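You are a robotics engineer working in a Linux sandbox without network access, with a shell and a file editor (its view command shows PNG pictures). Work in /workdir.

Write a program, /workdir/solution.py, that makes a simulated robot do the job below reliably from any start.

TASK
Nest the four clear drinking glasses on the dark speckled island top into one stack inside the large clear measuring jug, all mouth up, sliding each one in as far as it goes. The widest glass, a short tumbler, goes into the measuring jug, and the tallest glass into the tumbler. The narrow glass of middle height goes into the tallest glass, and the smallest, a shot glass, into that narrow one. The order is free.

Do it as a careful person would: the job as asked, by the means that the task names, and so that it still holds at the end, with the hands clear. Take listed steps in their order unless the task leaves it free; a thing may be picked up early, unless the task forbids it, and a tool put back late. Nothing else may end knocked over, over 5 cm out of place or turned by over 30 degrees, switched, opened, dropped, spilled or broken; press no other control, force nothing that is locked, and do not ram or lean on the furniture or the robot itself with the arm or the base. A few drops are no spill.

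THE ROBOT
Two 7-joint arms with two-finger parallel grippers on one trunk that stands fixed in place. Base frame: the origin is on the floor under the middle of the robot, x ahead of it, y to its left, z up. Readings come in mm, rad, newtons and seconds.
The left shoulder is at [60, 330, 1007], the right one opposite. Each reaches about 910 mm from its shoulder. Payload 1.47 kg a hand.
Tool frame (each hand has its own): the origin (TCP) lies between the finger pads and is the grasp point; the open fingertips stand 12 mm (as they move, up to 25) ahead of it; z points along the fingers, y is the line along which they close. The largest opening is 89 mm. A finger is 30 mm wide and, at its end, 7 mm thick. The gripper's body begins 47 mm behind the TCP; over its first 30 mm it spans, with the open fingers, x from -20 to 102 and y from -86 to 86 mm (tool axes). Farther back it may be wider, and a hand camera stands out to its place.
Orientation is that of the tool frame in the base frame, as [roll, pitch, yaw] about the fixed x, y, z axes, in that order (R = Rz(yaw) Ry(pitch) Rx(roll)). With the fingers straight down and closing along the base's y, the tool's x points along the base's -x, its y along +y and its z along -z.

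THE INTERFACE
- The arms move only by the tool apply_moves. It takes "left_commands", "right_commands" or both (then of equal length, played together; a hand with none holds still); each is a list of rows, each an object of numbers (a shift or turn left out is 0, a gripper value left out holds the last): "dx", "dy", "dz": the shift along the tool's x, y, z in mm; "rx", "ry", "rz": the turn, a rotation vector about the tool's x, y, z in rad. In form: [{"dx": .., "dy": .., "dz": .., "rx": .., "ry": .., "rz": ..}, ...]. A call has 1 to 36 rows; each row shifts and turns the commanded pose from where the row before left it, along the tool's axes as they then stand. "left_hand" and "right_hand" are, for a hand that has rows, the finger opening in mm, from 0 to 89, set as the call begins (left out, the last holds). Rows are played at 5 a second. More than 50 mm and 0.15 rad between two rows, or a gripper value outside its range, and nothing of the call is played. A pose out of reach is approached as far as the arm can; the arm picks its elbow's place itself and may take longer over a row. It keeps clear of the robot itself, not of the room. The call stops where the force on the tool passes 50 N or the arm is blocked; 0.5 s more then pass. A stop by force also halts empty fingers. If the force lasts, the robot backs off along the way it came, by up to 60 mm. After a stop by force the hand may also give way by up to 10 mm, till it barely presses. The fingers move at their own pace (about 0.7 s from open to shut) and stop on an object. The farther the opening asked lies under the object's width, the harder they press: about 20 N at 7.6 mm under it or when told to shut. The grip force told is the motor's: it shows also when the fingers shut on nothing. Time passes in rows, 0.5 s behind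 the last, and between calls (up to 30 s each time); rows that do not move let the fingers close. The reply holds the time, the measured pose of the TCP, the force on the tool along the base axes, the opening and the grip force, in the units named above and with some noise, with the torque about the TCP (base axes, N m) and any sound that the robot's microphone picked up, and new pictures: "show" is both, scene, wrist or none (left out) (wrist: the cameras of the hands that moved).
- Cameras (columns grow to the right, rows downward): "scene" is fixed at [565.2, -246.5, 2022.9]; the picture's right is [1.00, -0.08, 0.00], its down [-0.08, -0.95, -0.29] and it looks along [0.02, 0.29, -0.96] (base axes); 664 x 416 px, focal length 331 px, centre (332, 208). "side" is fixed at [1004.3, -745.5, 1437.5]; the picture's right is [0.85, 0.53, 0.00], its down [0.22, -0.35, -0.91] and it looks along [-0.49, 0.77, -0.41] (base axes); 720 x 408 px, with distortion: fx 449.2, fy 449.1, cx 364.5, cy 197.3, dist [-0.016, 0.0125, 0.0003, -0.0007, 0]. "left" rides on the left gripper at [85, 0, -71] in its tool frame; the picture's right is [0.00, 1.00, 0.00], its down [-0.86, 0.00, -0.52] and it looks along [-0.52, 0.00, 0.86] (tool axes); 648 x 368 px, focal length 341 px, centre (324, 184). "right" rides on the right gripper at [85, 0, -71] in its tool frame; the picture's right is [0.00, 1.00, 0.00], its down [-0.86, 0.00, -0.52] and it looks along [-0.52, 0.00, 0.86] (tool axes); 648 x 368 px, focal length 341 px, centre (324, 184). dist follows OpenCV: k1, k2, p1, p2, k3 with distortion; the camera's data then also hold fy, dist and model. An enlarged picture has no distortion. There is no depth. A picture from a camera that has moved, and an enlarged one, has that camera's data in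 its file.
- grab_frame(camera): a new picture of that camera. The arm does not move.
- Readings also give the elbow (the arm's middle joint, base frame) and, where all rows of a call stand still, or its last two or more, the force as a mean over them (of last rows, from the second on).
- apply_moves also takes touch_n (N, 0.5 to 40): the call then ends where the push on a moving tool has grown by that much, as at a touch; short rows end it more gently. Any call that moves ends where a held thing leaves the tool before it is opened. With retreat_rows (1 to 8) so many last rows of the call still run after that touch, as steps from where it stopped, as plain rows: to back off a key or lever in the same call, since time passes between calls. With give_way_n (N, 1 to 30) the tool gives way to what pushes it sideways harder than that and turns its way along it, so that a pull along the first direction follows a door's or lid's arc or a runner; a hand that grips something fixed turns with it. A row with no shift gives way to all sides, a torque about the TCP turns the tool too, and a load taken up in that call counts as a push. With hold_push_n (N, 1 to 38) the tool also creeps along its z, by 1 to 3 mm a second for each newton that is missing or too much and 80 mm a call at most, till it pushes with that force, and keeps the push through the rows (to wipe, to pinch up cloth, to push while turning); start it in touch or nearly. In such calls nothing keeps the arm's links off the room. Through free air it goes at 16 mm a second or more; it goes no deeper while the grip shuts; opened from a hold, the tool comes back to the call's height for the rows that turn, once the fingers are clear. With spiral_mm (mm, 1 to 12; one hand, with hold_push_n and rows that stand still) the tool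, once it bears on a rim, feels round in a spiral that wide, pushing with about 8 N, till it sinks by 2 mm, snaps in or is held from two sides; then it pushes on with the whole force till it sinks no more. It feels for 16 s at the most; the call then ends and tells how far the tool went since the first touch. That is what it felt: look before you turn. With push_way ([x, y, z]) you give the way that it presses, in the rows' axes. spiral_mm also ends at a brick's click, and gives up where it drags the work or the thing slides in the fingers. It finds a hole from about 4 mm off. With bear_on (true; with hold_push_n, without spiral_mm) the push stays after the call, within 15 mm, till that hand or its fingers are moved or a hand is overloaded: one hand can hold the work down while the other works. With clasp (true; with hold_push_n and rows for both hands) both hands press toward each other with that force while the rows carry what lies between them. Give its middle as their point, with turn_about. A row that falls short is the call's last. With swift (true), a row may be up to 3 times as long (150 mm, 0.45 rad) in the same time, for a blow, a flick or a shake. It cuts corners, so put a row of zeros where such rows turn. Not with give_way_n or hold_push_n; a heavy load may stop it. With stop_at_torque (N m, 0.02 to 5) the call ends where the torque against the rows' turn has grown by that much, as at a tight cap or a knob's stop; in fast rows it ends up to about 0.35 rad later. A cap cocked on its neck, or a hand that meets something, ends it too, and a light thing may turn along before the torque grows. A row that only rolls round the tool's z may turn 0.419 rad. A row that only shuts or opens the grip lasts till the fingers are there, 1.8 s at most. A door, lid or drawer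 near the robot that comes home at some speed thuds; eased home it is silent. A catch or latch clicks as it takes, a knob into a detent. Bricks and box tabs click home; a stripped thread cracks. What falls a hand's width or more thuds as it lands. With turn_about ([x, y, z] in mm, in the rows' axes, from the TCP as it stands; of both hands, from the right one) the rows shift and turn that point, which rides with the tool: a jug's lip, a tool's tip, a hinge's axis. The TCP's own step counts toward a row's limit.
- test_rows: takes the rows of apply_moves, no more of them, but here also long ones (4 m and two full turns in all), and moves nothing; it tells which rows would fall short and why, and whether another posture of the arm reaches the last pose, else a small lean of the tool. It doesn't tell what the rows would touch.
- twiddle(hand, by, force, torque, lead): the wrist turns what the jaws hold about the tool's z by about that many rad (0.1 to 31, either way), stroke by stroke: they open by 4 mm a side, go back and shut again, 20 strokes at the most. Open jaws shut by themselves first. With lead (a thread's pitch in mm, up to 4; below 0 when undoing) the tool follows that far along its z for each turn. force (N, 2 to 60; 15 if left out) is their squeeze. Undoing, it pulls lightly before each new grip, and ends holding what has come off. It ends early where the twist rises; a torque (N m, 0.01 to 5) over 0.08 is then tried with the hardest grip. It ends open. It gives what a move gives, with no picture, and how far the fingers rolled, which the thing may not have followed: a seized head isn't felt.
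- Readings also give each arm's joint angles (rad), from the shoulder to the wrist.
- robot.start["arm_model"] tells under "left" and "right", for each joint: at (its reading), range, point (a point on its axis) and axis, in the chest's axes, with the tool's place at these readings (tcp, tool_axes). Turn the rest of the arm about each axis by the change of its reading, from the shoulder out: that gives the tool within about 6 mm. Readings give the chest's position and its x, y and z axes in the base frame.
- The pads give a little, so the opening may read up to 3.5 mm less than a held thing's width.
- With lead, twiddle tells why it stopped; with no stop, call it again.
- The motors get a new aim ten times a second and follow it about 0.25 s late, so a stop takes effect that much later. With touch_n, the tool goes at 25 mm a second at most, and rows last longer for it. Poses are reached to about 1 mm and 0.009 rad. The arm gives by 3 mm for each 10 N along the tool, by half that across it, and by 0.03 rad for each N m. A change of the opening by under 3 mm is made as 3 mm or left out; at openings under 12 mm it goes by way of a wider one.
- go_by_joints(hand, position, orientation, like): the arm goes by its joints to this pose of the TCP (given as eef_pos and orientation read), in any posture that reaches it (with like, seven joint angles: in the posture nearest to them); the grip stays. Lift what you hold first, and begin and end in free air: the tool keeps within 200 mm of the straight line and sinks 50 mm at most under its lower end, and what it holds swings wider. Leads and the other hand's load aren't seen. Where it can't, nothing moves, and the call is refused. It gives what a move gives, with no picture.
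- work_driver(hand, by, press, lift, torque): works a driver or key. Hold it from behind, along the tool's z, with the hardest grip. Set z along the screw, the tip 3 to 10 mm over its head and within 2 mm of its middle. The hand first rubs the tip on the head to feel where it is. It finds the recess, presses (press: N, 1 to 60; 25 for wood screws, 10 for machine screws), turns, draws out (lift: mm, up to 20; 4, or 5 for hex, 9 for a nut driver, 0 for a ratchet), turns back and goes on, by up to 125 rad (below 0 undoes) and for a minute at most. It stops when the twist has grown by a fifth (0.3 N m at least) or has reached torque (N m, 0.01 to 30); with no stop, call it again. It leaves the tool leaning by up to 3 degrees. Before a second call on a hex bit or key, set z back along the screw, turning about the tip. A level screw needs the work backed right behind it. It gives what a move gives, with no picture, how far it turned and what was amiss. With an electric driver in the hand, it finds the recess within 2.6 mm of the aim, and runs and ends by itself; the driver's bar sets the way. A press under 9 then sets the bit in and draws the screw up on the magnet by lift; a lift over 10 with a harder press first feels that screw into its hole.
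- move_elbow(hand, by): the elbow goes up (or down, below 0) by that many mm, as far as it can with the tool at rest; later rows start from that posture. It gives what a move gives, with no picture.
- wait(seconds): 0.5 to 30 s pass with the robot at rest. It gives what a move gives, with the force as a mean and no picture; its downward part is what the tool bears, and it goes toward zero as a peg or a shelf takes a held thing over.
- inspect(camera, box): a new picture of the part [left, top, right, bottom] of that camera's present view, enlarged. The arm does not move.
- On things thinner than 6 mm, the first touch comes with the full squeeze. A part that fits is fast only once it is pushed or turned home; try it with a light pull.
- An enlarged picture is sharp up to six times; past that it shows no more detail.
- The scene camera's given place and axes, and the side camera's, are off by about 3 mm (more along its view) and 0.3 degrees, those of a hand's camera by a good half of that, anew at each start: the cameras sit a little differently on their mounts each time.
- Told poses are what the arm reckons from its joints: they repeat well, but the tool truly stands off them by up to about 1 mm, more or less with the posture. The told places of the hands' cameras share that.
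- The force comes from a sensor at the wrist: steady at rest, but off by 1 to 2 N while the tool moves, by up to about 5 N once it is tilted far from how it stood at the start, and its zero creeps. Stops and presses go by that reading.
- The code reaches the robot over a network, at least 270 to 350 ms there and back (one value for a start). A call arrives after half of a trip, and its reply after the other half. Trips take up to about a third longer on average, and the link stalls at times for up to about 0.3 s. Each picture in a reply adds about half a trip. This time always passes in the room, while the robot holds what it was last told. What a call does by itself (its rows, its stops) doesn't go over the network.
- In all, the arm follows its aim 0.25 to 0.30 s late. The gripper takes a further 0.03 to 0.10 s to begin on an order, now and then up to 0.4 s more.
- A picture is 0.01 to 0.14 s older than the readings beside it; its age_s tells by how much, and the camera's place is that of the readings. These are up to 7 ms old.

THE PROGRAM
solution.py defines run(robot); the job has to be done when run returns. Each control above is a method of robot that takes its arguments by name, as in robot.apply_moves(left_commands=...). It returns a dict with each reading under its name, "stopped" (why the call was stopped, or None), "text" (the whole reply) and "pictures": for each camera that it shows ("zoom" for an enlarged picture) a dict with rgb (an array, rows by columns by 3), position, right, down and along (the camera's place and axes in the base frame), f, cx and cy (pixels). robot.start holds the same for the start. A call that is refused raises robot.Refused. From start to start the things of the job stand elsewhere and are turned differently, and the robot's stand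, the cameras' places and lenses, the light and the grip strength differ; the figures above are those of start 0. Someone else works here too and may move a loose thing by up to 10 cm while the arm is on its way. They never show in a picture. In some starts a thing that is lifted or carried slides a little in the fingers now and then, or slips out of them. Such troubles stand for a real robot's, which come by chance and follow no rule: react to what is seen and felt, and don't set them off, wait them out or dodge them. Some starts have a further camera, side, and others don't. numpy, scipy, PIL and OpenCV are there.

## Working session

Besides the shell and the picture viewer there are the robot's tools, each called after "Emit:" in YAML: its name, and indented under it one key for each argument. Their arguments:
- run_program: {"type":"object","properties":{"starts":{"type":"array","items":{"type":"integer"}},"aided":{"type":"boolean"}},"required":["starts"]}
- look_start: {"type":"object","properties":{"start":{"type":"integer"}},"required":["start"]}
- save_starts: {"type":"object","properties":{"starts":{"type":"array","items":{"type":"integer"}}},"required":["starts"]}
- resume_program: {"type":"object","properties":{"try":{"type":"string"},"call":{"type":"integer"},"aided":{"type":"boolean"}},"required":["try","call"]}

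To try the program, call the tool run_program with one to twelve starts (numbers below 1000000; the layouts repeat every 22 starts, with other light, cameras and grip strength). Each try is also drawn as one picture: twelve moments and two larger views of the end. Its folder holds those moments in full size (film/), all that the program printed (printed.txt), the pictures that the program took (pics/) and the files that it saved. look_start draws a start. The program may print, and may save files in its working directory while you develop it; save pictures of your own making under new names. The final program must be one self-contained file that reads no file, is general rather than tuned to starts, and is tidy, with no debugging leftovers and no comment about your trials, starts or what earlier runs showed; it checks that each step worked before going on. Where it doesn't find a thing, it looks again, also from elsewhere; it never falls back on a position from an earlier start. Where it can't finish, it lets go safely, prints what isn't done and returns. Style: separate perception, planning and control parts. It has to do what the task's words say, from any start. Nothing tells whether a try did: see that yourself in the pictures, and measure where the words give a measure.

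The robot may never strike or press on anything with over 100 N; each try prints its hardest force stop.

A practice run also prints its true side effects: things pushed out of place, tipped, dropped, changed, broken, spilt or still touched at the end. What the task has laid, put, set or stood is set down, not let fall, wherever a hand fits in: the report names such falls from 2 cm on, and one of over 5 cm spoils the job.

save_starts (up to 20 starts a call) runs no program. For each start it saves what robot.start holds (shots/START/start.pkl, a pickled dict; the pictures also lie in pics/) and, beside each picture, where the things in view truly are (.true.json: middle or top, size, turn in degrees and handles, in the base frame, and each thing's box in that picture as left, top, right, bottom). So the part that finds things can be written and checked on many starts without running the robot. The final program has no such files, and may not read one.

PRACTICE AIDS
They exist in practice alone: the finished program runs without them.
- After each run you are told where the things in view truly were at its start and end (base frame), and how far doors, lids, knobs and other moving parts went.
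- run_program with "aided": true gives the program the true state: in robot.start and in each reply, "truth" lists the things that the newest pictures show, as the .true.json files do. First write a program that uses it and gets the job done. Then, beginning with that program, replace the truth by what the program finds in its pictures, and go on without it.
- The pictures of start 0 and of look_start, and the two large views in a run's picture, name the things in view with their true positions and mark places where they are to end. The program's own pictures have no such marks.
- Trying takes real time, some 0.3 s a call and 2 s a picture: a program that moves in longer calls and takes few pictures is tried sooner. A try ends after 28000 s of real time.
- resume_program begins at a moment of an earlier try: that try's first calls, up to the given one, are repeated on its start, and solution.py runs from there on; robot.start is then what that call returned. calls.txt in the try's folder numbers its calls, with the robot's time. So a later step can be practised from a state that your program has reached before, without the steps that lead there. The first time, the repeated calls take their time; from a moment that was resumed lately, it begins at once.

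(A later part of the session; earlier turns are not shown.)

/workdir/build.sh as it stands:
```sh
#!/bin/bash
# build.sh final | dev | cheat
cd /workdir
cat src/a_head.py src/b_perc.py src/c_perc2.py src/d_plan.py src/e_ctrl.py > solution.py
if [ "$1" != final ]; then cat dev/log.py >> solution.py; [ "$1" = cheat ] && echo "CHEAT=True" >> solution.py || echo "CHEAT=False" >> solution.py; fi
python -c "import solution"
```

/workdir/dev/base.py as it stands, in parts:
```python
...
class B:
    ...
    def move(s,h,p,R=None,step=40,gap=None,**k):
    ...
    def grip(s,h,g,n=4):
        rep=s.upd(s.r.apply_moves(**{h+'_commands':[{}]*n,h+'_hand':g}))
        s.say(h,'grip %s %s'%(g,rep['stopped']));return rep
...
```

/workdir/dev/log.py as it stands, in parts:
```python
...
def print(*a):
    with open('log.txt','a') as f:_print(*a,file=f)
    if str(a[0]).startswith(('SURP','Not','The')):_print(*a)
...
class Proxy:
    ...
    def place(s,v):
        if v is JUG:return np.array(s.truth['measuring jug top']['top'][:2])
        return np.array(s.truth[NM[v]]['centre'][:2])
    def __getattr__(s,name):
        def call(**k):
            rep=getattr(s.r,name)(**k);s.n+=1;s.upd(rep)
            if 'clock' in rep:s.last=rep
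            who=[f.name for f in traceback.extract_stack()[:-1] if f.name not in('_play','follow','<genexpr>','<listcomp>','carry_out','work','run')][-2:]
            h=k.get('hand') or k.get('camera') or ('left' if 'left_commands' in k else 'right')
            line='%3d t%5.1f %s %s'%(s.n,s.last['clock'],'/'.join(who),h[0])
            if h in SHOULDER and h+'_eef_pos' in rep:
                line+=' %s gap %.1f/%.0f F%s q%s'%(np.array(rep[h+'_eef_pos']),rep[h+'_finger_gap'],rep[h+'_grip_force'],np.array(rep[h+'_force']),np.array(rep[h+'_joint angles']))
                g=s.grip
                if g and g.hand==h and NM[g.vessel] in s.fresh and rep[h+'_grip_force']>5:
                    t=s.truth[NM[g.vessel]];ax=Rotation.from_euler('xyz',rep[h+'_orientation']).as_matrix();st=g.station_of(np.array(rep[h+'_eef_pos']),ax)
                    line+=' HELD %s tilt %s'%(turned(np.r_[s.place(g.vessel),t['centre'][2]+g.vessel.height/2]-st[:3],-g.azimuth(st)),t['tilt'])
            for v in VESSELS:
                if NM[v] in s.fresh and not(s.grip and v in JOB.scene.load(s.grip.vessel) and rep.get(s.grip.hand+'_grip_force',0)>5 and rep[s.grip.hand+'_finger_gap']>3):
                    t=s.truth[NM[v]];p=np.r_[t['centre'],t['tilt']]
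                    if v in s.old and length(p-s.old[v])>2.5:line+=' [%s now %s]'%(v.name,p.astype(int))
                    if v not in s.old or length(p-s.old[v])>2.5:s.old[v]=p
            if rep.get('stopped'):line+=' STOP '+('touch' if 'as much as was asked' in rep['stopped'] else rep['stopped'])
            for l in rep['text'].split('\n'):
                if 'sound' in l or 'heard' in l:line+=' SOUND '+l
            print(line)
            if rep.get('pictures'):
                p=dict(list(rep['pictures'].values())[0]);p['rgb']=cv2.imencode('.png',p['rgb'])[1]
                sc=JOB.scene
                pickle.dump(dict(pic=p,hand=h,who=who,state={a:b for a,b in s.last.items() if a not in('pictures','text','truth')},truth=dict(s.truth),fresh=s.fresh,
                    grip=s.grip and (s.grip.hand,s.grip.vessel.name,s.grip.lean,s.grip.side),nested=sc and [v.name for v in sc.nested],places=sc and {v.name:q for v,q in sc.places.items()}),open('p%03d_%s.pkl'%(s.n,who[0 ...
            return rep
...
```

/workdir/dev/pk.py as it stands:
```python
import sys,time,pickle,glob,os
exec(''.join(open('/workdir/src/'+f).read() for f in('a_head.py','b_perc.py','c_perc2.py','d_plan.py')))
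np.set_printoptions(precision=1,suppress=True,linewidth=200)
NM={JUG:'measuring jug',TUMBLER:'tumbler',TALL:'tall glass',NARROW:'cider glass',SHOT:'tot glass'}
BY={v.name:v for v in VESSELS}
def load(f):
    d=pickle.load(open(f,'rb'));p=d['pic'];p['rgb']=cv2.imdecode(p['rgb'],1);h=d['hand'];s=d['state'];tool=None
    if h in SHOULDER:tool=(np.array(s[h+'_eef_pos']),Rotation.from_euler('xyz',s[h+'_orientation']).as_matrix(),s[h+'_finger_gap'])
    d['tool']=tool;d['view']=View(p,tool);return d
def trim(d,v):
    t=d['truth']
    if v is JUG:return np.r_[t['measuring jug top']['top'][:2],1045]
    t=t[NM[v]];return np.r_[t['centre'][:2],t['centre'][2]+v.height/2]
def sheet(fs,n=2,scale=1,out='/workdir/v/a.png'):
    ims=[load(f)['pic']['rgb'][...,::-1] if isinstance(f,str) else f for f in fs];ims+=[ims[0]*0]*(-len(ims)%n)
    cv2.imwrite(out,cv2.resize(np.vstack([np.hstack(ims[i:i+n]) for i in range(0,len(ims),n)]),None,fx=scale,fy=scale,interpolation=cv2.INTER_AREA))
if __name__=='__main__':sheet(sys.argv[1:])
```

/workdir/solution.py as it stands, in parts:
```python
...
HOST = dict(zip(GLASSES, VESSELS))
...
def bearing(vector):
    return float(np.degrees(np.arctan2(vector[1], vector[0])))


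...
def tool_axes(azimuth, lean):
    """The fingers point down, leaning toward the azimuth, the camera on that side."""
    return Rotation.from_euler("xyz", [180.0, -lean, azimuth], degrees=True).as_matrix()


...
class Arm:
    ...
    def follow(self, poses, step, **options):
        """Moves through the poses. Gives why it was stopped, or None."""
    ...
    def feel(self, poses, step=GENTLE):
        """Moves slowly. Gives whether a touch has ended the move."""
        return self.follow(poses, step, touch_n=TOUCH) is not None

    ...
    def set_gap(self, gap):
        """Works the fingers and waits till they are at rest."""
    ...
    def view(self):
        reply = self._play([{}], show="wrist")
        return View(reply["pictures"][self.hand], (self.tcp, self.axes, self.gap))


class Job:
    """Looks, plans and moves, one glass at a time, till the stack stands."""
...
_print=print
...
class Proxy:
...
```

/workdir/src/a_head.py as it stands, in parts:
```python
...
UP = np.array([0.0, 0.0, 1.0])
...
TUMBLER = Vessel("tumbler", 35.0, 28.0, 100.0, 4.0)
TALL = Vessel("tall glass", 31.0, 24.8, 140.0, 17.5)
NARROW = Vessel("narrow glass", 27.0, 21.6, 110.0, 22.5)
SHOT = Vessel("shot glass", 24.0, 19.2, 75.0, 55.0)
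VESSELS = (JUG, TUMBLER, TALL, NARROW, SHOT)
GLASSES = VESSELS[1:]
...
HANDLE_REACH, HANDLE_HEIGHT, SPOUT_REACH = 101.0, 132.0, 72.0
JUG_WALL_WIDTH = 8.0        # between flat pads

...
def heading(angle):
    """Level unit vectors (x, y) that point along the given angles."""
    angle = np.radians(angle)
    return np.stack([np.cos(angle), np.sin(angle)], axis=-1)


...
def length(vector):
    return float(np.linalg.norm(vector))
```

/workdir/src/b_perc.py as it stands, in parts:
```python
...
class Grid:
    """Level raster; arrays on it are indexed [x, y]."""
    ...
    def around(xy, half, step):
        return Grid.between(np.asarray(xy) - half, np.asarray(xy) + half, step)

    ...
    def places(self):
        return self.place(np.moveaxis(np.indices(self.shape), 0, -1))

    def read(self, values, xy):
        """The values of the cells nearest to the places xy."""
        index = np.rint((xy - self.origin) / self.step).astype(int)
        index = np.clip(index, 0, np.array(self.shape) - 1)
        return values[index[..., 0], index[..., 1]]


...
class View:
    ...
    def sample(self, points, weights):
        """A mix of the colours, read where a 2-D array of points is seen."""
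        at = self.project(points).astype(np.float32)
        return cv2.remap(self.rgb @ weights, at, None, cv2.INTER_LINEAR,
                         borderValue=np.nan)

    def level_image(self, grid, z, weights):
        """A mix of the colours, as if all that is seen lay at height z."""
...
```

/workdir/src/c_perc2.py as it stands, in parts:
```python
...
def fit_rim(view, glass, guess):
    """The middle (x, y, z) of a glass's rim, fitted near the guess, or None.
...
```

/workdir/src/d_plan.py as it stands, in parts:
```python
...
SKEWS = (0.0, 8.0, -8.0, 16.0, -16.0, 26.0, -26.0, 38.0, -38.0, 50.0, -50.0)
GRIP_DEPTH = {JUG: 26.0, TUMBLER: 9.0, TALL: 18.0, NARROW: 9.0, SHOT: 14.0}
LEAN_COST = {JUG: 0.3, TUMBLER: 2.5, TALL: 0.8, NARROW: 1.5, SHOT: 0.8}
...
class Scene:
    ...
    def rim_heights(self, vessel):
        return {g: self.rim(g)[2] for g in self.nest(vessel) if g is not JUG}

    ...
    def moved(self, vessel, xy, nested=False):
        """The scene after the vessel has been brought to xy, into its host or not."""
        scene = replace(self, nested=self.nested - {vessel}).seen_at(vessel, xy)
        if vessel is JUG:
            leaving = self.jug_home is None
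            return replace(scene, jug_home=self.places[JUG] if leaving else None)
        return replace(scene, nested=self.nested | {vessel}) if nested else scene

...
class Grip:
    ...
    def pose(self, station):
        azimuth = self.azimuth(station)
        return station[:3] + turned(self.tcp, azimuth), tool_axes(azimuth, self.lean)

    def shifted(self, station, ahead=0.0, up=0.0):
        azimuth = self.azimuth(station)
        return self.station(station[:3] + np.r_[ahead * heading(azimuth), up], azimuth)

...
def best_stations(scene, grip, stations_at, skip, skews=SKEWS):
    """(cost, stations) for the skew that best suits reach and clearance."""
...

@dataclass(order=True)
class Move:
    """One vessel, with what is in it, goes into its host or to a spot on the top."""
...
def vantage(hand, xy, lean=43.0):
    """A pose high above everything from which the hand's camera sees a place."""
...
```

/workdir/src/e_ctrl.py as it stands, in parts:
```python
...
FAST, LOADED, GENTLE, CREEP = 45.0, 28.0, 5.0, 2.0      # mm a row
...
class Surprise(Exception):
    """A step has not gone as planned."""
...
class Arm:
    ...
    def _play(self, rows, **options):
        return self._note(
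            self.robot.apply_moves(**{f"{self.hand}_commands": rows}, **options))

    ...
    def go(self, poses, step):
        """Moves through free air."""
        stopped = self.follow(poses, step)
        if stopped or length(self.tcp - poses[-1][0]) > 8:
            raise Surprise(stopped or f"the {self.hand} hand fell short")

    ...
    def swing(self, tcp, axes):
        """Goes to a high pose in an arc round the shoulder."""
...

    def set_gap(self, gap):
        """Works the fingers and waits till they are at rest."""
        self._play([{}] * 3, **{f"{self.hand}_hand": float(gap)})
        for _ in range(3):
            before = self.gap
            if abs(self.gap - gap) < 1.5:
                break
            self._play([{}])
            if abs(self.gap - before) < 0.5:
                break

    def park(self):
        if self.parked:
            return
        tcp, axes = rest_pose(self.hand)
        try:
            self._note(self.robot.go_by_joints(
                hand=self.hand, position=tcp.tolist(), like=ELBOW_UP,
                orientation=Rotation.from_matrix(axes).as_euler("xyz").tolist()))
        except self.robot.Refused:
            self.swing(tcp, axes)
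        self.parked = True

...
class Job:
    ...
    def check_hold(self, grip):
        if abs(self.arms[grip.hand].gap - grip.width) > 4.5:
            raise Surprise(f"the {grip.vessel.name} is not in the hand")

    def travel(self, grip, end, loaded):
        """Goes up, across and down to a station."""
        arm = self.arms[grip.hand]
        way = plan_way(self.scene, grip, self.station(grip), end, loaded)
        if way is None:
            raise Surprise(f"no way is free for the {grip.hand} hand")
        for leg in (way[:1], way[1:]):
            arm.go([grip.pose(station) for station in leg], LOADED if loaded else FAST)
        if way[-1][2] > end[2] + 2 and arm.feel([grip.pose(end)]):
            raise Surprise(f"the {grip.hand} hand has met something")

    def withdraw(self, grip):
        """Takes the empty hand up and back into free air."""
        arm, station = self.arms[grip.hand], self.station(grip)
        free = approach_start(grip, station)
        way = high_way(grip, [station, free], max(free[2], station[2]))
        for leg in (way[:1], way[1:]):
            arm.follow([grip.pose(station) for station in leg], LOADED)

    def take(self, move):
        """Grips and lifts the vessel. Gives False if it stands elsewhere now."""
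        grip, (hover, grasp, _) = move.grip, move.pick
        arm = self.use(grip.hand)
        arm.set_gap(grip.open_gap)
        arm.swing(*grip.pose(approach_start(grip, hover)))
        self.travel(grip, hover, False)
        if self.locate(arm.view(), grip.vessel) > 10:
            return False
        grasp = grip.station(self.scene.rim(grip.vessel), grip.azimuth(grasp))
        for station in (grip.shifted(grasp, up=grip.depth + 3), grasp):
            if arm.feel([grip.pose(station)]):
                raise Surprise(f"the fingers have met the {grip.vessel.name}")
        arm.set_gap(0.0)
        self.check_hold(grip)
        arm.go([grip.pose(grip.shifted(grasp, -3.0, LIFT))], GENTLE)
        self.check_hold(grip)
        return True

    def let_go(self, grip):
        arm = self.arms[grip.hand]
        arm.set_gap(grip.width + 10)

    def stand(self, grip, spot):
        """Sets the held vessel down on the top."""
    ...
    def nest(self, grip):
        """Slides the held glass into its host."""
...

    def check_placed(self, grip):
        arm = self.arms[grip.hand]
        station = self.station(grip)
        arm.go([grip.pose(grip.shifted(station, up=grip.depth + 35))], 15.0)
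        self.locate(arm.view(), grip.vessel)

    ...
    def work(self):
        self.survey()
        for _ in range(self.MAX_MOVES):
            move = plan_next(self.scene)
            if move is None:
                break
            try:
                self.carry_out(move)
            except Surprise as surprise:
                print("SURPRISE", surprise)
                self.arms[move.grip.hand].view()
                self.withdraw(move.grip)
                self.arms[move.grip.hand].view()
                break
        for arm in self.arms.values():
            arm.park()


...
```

View /workdir/v/a.png

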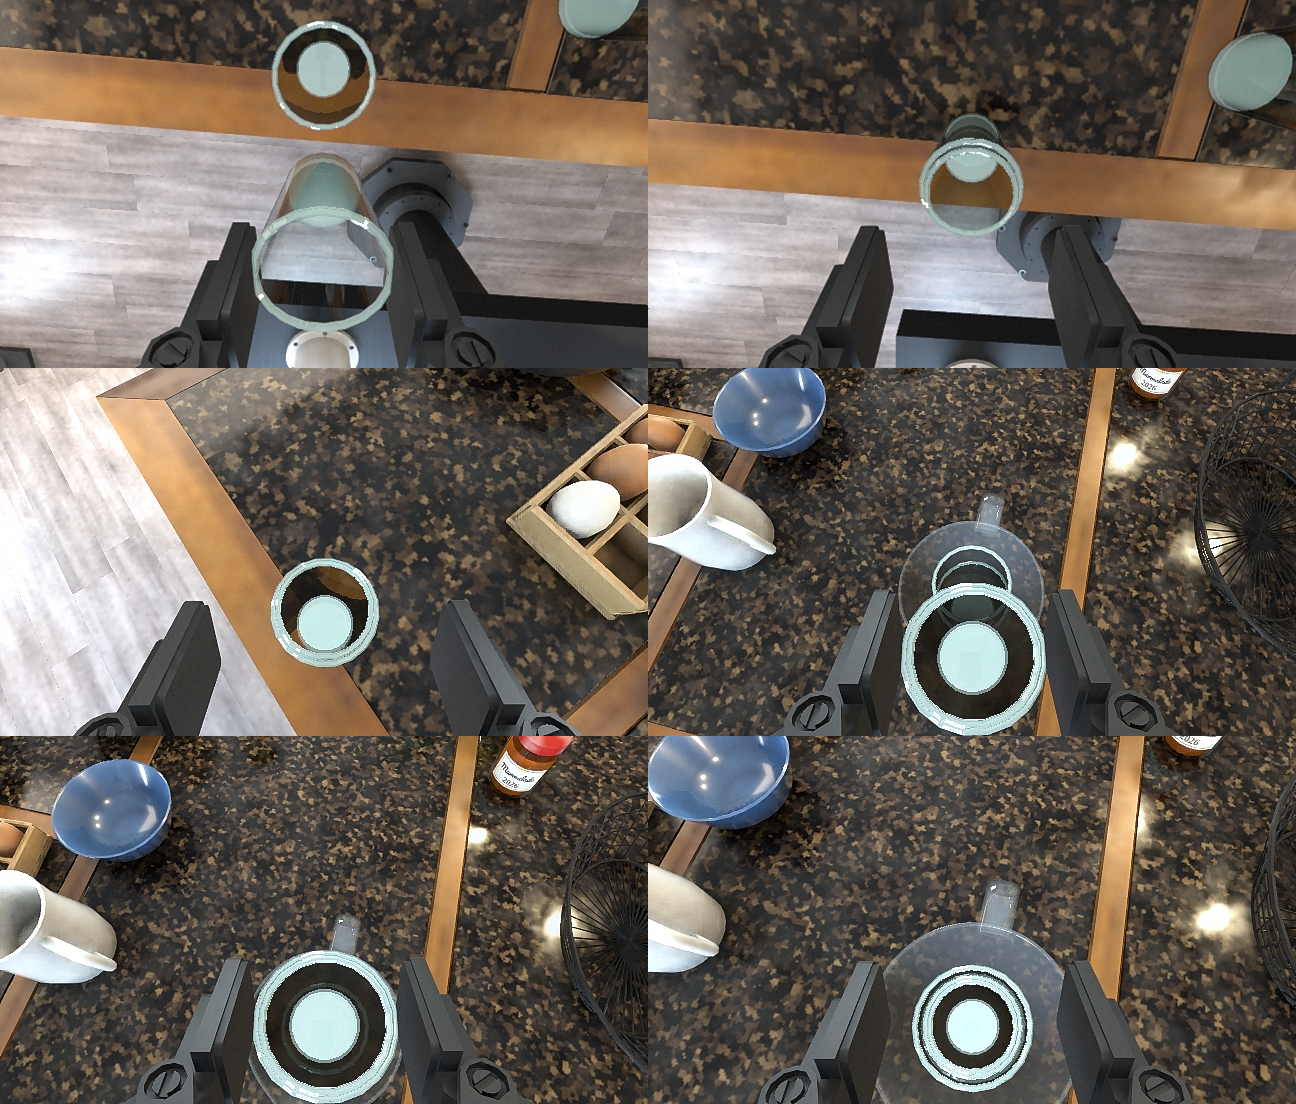

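```bash
cd /workdir/dev && cat > t7.py <<'E'
from pk import *
ims=[]
for n,v in ((52,SHOT),(64,SHOT),(92,SHOT),(101,SHOT),(101,NARROW),(117,TUMBLER),(125,TUMBLER),(142,TALL),(150,TALL),(158,TALL)):
    d=load(glob.glob('../runs/012_start9/p%03d*'%n)[0]);w=d['view'];c=fit_rim(w,v,trim(d,v));c=trim(d,v) if c is None else c
    a=np.arange(0,360,1.5);sp=heading(a);r=v.ring_radius+np.arange(-5,5.01,.1)
    P=c-UP+np.concatenate([sp[:,None]*r[:,None],np.zeros((len(a),len(r),1))],-1)
    T=np.nan_to_num(w.sample(P,np.array([0,1,0],'f4')));G=np.gradient(cv2.GaussianBlur(T,(15,1),3),axis=1)
    out=r[G.argmin(1)];inn=r[G.argmax(1)];m=(out+inn)/2;m=np.clip(m-np.median(m),-1,1)
    F=np.fft.rfft(m)/len(a)*2;k=np.argsort(-abs(F[5:40]))[:3]+5;yaw=d['truth'][NM[v]]['yaw']
    print(n,v.name,'out %.2f in %.2f'%(np.median(out),np.median(inn)),[(int(j),round(abs(F[j]),2),round((-np.degrees(np.angle(F[j]))/j-yaw+180/j)%(360/j)-180/j,1)) for j in k])
    g=Grid.around(c[:2],40,0.25);ims.append(np.nan_to_num(np.stack([w.level_image(g,c[2]-1,np.eye(3,dtype='f4')[i]) for i in (2,1,0)],-1)).astype('u1')[:320,:320])
sheet(ims,4)
E
python t7.py
```

```text
52 shot glass out 23.80 in 20.80 [(20, np.float64(0.11), np.float64(0.1)), (5, np.float64(0.04), np.float64(-13.8)), (6, np.float64(0.03), np.float64(-10.5))]
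64 shot glass out 23.80 in 20.80 [(20, np.float64(0.1), np.float64(0.1)), (7, np.float64(0.03), np.float64(-22.8)), (26, np.float64(0.02), np.float64(6.8))]
92 shot glass out 23.80 in 20.80 [(7, np.float64(0.12), np.float64(-4.3)), (20, np.float64(0.1), np.float64(2.4)), (8, np.float64(0.08), np.float64(16.4))]
101 shot glass out 22.90 in 20.40 [(8, np.float64(0.26), np.float64(-4.7)), (10, np.float64(0.17), np.float64(16.7)), (14, np.float64(0.14), np.float64(-3.8))]
101 narrow glass out 26.80 in 23.70 [(20, np.float64(0.12), np.float64(-0.2)), (14, np.float64(0.03), np.float64(0.7)), (12, np.float64(0.02), np.float64(8.3))]
117 tumbler out 34.80 in 31.70 [(20, np.float64(0.15), np.float64(0.0)), (10, np.float64(0.05), np.float64(-6.9)), (17, np.float64(0.05), np.float64(6.6))]
125 tumbler out 34.80 in 31.80 [(8, np.float64(0.26), np.float64(-16.3)), (6, np.float64(0.23), np.float64(-8.1)), (20, np.float64(0.19), np.float64(0.5))]
142 tall glass out 30.80 in 27.70 [(20, np.float64(0.14), np.float64(0.0)), (19, np.float64(0.02), np.float64(5.2)), (18, np.float64(0.02), np.float64(-5.6))]
150 tall glass out 30.80 in 27.70 [(6, np.float64(0.32), np.float64(-6.3)), (10, np.float64(0.19), np.float64(-1.6)), (14, np.float64(0.18), np.float64(-9.5))]
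158 tall glass out 30.80 in 27.80 [(20, np.float64(0.13), np.float64(-0.4)), (8, np.float64(0.07), np.float64(14.7)), (7, np.float64(0.05), np.float64(12.1))]
```

View /workdir/v/a.png

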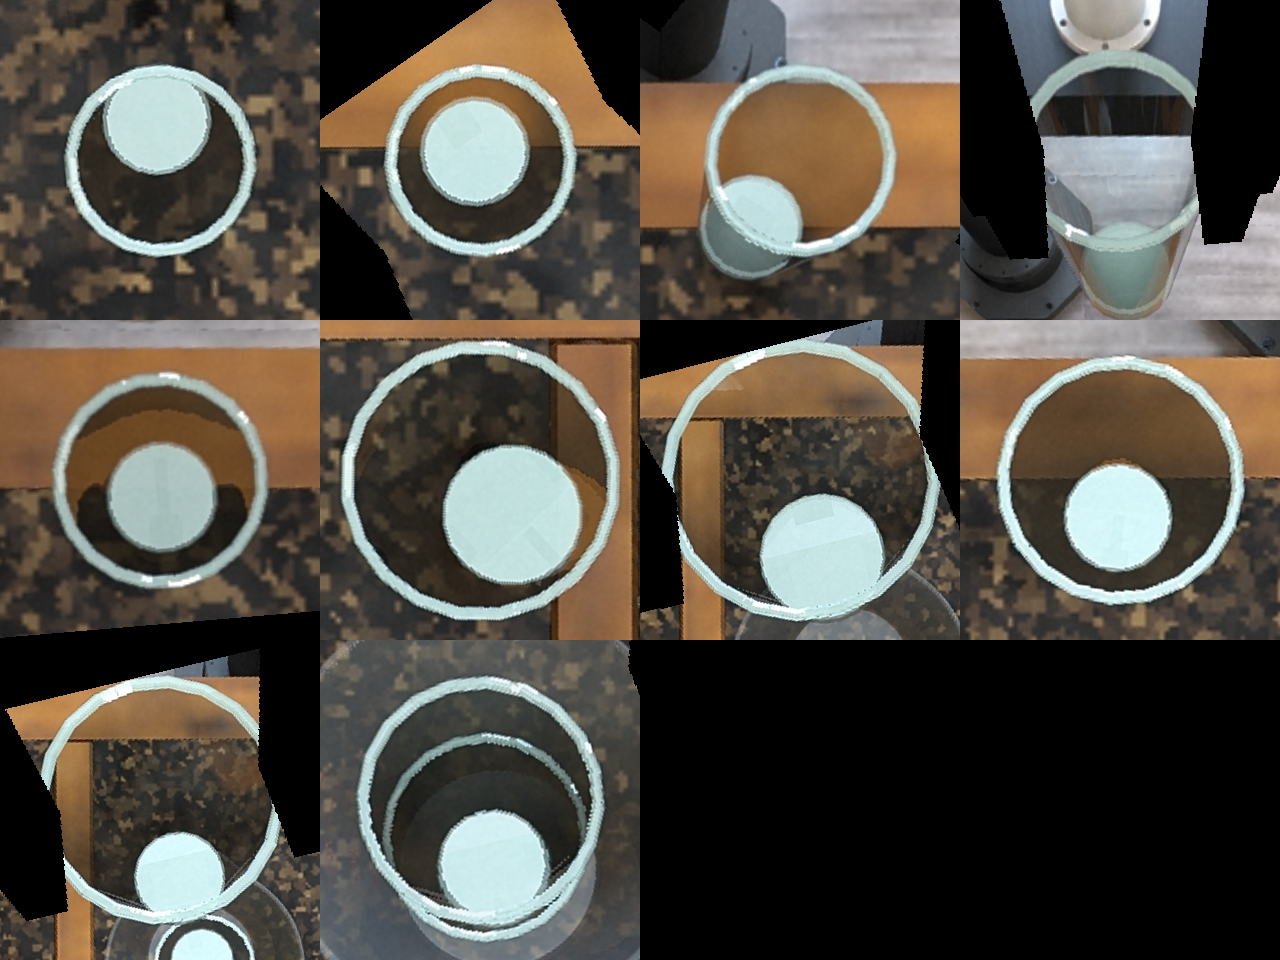

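```bash
cd /workdir && cat > dev/x1.py <<'E'
def run(robot):
    global PX,JOB
    PX=Proxy(robot);JOB=Job(PX)
    h='left' if robot.start['left_grip_force']>5 else 'right';arm=JOB.arms[h];v=SHOT if h=='left' else NARROW;H=HOST[v]
    arm.view()
    def T(tag):
        a,b=PX.truth[NM[v]],PX.truth[NM[H]];d=(a['yaw']-b['yaw']+18)%36-18
        if tag:_print(tag,'d',d,'seat',a['foot_top_z'][0]-b['foot_top_z'][0],'tilt',a['tilt'],'hz',b['foot_top_z'][0],'g',arm.gap,end=' | ')
        return d
    def turn(d):
        c=trim(v);R=Rotation.from_euler('z',d,degrees=True)
        arm.follow([(c+R.apply(arm.tcp-c),R.as_matrix()@arm.axes)],10)
    def dz(z,step=5):return arm.feel([(arm.tcp+UP*z,arm.axes)],step)
    def centre():arm.follow([(arm.tcp+np.r_[trim(H)[:2]-trim(v)[:2],0],arm.axes)],10)
    az=bearing(arm.axes[:,1])+90
    turn((15-T('')+18)%36-18);centre();dz(-40 if v is SHOT else -95);dz(-40,2);T('touch');arm.set_gap(2*v.radius+9);T('open');PX.wait(seconds=3);T('3s');_print()
    arm.follow([(arm.tcp+UP*40,arm.axes)],20)
    for d,drop in ((12,0),(9,0),(6,0),(-12,0),(-9,0),(12,10),(9,10),(-9,10),(17,10)):
        arm.set_gap(0);ax=tool_axes(az,0 if v is SHOT else 6)
        arm.follow([(trim(v)+UP*35,ax)],15);dz(-22);arm.set_gap(24 if v is SHOT else 30)
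        arm.follow([(arm.tcp+UP*(trim(H)[2]+(32 if v is SHOT else 18)-trim(v)[2]),arm.axes)],6);T('up')
        turn((d-T('')+18)%36-18);T('turned')
        if not drop:dz(-35,2);T('touch')
        arm.set_gap(0);T('open');PX.wait(seconds=2);T('2s');_print()
        arm.follow([(np.r_[arm.tcp[:2],trim(v)[2]+35],arm.axes)],15)
E
./build.sh cheat; cat dev/x1.py >> solution.py
```

```text
(no output)
```

Emit:
resume_program:
  try: "012_start9"
  call: 103
  aided: true

```text
start 9: the program ran to its end; ended at 377 s after 94 calls; force stops 0; side effects: none; picture: runs/013_start9/film.png
truly, at the start (base frame, mm): tumbler middle [607.0, 164.0, 950.0], turned 170.0 degrees; measuring jug top [735.0, -171.0, 904.0], turned 0.0 degrees; tall glass middle [553.0, -386.0, 970.0], turned -59.0 degrees; tumbler top [607.0, 164.0, 908.0], turned 170.0 degrees; cider glass middle [538.0, 368.0, 955.0], turned -78.0 degrees; tall glass top [553.0, -386.0, 908.0], turned -59.0 degrees; tot glass middle [920.0, -196.0, 938.0], turned 122.0 degrees; cider glass top [538.0, 368.0, 908.0], turned -78.0 degrees
truly, at the end (base frame, mm): tumbler middle [607.0, 164.0, 950.0], turned 170.0 degrees; measuring jug top [735.0, -165.0, 904.0], turned 1.0 degrees; tall glass middle [553.0, -386.0, 970.0], turned -59.0 degrees; tumbler top [607.0, 164.0, 908.0], turned 170.0 degrees; cider glass middle [536.0, 370.0, 955.0], turned -51.0 degrees; tall glass top [553.0, -386.0, 908.0], turned -59.0 degrees; tot glass middle [536.0, 370.0, 979.0], turned -159.0 degrees; cider glass top [536.0, 370.0, 908.0], turned -51.0 degrees; egg middle [754.0, 327.0, 936.0], turned -176.0 degrees; egg middle [806.0, 331.0, 936.0], turned -176.0 degrees; egg middle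 [810.0, 279.0, 936.0], turned -176.0 degrees; small egg rack middle [808.0, 305.0, 918.0], turned -176.0 degrees; napkin drawer middle [648.0, 413.0, 743.0], slid to 0.0 (shut 0.0, open 257.0); milk jug middle [754.0, 128.0, 960.0], turned -100.0 degrees; egg middle [858.0, 334.0, 936.0], turned -176.0 degrees; egg middle [862.0, 282.0, 936.0], turned -176.0 degrees
truly, parts that move: string drawer slides from 0 (shut) to 257 (open) mm: 0 at the start, 0 to 0 on the way, 0 at the end; baking spoon drawer slides from 0 (shut) to 257 (open) mm: 0 at the start, 0 to 0 on the way, 0 at the end; napkin drawer slides from 0 (shut) to 257 (open) mm: 0 at the start, 0 to 0 on the way, 0 at the end
touch d 15.0 seat 57.0 tilt 0 hz 900.0 g 45.5 | open d 15.0 seat 57.0 tilt 0 hz 900.0 g 56.8 | 3s d 15.0 seat 57.0 tilt 0 hz 900.0 g 56.8 | 
up d 16.0 seat 58.0 tilt 0 hz 902.0 g 24.1 | turned d 11.0 seat 61.0 tilt 0 hz 900.0 g 24.4 | touch d 10.0 seat 55.0 tilt 0 hz 900.0 g 24.4 | open d 11.0 seat 54.0 tilt 0 hz 900.0 g 0.0 | 2s d 11.0 seat 54.0 tilt 0 hz 900.0 g 0.0 | 
up d 11.0 seat 61.0 tilt 1 hz 900.0 g 24.4 | turned d 9.0 seat 61.0 tilt 1 hz 900.0 g 24.4 | touch d 9.0 seat 52.0 tilt 1 hz 900.0 g 24.4 | open d -1.0 seat 41.0 tilt 0 hz 900.0 g 0.0 | 2s d -1.0 seat 41.0 tilt 0 hz 900.0 g 0.0 | 
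up d 0.0 seat 42.0 tilt 0 hz 918.0 g 24.9 | turned d 0.0 seat 41.0 tilt 0 hz 919.0 g 24.4 | touch d 0.0 seat 41.0 tilt 0 hz 900.0 g 24.9 | open d -1.0 seat 42.0 tilt 0 hz 900.0 g 0.0 | 2s d -1.0 seat 42.0 tilt 0 hz 900.0 g 0.0 | 
up d 0.0 seat 41.0 tilt 0 hz 917.0 g 24.4 | turned d 0.0 seat 42.0 tilt 0 hz 916.0 g 24.4 | touch d 0.0 seat 41.0 tilt 0 hz 900.0 g 24.1 | open d 0.0 seat 42.0 tilt 4 hz 899.0 g 0.0 | 2s d 0.0 seat 42.0 tilt 4 hz 899.0 g 0.0 | 
up d 0.0 seat 42.0 tilt 1 hz 919.0 g 24.4 | turned d 0.0 seat 42.0 tilt 1 hz 919.0 g 24.4 | touch d 0.0 seat 41.0 tilt 0 hz 900.0 g 24.9 | open d 0.0 seat 41.0 tilt 0 hz 900.0 g 0.0 | 2s d 0.0 seat 41.0 tilt 0 hz 900.0 g 0.0 | 
up d 0.0 seat 41.0 tilt 0 hz 920.0 g 24.4 | turned d 0.0 seat 42.0 tilt 0 hz 919.0 g 24.4 | open d 0.0 seat 41.0 tilt 0 hz 900.0 g 0.0 | 2s d 0.0 seat 41.0 tilt 0 hz 900.0 g 0.0 | 
up d 0.0 seat 42.0 tilt 1 hz 917.0 g 24.4 | turned d 0.0 seat 42.0 tilt 1 hz 917.0 g 24.4 | open d 0.0 seat 41.0 tilt 0 hz 900.0 g 0.0 | 2s d 0.0 seat 41.0 tilt 0 hz 900.0 g 0.0 | 
up d 0.0 seat 41.0 tilt 0 hz 919.0 g 24.4 | turned d 0.0 seat 41.0 tilt 0 hz 919.0 g 24.4 | open d 0.0 seat 41.0 tilt 0 hz 900.0 g 0.0 | 2s d 0.0 seat 41.0 tilt 0 hz 900.0 g 0.0 | 
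up d 0.0 seat 42.0 tilt 0 hz 917.0 g 24.4 | turned d 0.0 seat 42.0 tilt 0 hz 917.0 g 24.4 | open d 0.0 seat 41.0 tilt 0 hz 900.0 g 0.0 | 2s d 0.0 seat 41.0 tilt 0 hz 900.0 g 0.0 |
```

```bash
cd /workdir && python - <<'E'
s=open('src/a_head.py').read()
s=s.replace('140.0, 17.5)','140.0, 17.0)').replace('110.0, 22.5)','110.0, 21.0)').replace('75.0, 55.0)','75.0, 41.0)')
s=s.replace('''JUG_WALL_WIDTH = 8.0 ''','''FACET = 36.0                # a glass goes in deepest with its facets on its host's
JUG_WALL_WIDTH = 7.0 ''')
open('src/a_head.py','w').write(s)
s=open('src/d_plan.py').read()
s=s.replace('SHOT: 14.0}','SHOT: 11.0}')
s=s.replace('''@dataclass(order=True)
class Move''','''def plan_twist(scene, grip, station):
    """The station turned by half a facet, to the side with more room, or None."""
    skews = sorted((station[3] - FACET / 2, station[3] + FACET / 2), key=abs)
    _, turns = best_stations(scene, grip, lambda skew: np.array([[*station[:3], skew]]),
                             scene.nest(grip.vessel), skews)
    return None if turns is None else turns[0]


@dataclass(order=True)
class Move''')
open('src/d_plan.py','w').write(s)

s=open('src/e_ctrl.py').read()
a=s.index('    def set_gap');b=s.index('    def park')
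s=s[:a]+'''    def set_gap(self, gap):
        """Works the fingers and waits till they are there or press on something."""
        closing = gap < self.gap
        for _ in range(3):
            reply = self._play([{}] * 2, **{f"{self.hand}_hand": float(gap)})
            pressing = reply[f"{self.hand}_grip_force"] > 8
            if abs(self.gap - gap) < 3 or closing and pressing:
                break
        return pressing

'''+s[b:]
s=s.replace('''        for leg in (way[:1], way[1:]):
            arm.go([grip.pose(station) for station in leg], LOADED if loaded else FAST)
        if way[-1][2] > end[2] + 2 and''','''        rising = way[0][2] > self.station(grip)[2] + 3
        for leg in (way[:1], way[1:]) if rising else (way,):
            arm.go([grip.pose(station) for station in leg], LOADED if loaded else FAST)
        if way[-1][2] > end[2] + 8 and''')
s=s.replace('''        for station in (grip.shifted(grasp, up=grip.depth + 3), grasp):
            if arm.feel([grip.pose(station)]):
                raise Surprise(f"the fingers have met the {grip.vessel.name}")
''','''        if arm.feel([grip.pose(grip.shifted(grasp, up=grip.depth + 3)), grip.pose(grasp)]):
            raise Surprise(f"the fingers have met the {grip.vessel.name}")
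''')
a=s.index('        arm.view()\n        touched');b=s.index('    def check_placed')
s=s[:a]+'''        if not arm.feel([grip.pose(s) for s in (*put[2:-1], grip.shifted(end, up=27.0))]):
            arm.feel([grip.pose(grip.shifted(end, up=-6.0))], CREEP)
        self.check_hold(grip)
        short = self.station(grip)[2] - end[2]
        print("short", short)
        if short > 35:
            raise Surprise(f"the {glass.name} has not gone in")
        self.let_go(grip)
        self.scene = self.scene.moved(glass, self.station(grip)[:2], True)
        if glass in (NARROW, SHOT):
            self.seat(grip)

    def seat(self, grip):
        """Feels whether the released glass still stands proud, wedged across its
        host's facets; then it is eased up, turned, and let slide in again."""
        arm, glass = self.arms[grip.hand], grip.vessel
        rims = self.scene.rim_heights(glass)
        level = max(rims[glass] + 6, *(z + 1.5 for g, z in rims.items()
                                       if g.radius > glass.radius))
        for _ in range(4):
            station = self.station(grip)
            station[2] = level + grip.depth
            arm.follow([grip.pose(station)], GENTLE)
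            turn = plan_twist(self.scene, grip, grip.shifted(station, up=9.0))
            if turn is None or not arm.set_gap(grip.width - 4):
                break
            arm.set_gap(0.0)
            arm.follow([grip.pose(grip.shifted(station, up=9.0))], CREEP)
            arm.follow([grip.pose(np.r_[turn[:3], skew])
                        for skew in np.linspace(station[3], turn[3], 7)], CREEP)
            arm.feel([grip.pose(grip.shifted(turn, up=-14.0))], CREEP)
            self.let_go(grip)
        self.let_go(grip)

'''+s[b:]
s=s.replace('''                self.arms[move.grip.hand].view()
                self.withdraw(move.grip)
                self.arms[move.grip.hand].view()
                break
''','''                if not self.recover(move):
                    break
''')
open('src/e_ctrl.py','w').write(s)
s=open('dev/log.py').read()
s=s.replace('''def run(robot):''','''def cheat_recover(self,move):
    g=move.grip;arm=self.arms[g.hand];arm.view()
    if abs(arm.gap-g.width)<4.5:self.stand(g,self.scene.places[g.vessel])
    self.withdraw(g);arm.swing(*vantage(g.hand,PX.place(g.vessel)));arm.view();arm.park();PX.grab_frame(camera='scene')
    if any(PX.truth[NM[v]]['tilt']>8 for v in GLASSES):return False
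    self.scene=replace(self.scene,places={v:PX.place(v) for v in VESSELS},nested=frozenset(v for v in GLASSES if length(PX.place(v)-PX.place(HOST[v]))<20))
    self.n=getattr(self,'n',0)+1
    return self.n<4
if not hasattr(Job,'recover'):Job.recover=cheat_recover
def run(robot):''')
s=s.replace("p=np.r_[t['centre'],t['tilt']]","p=np.r_[t['centre'],t['tilt'],(t['yaw']-s.truth.get(NM[HOST.get(v,v)],t)['yaw']+18)%36-18 if v in(NARROW,SHOT) and length(s.place(v)-s.place(HOST[v]))<10 else 0]")
open('dev/log.py','w').write(s)
E
cat > lg.sh <<'E'
#!/bin/bash
sed -e 's/ q\[[^]]*\]//' -e 's/  */ /g' -e 's/\[ /[/g' /workdir/runs/$1*/log.txt
E
chmod +x lg.sh; ./build.sh cheat
```

```text
(no output)
```

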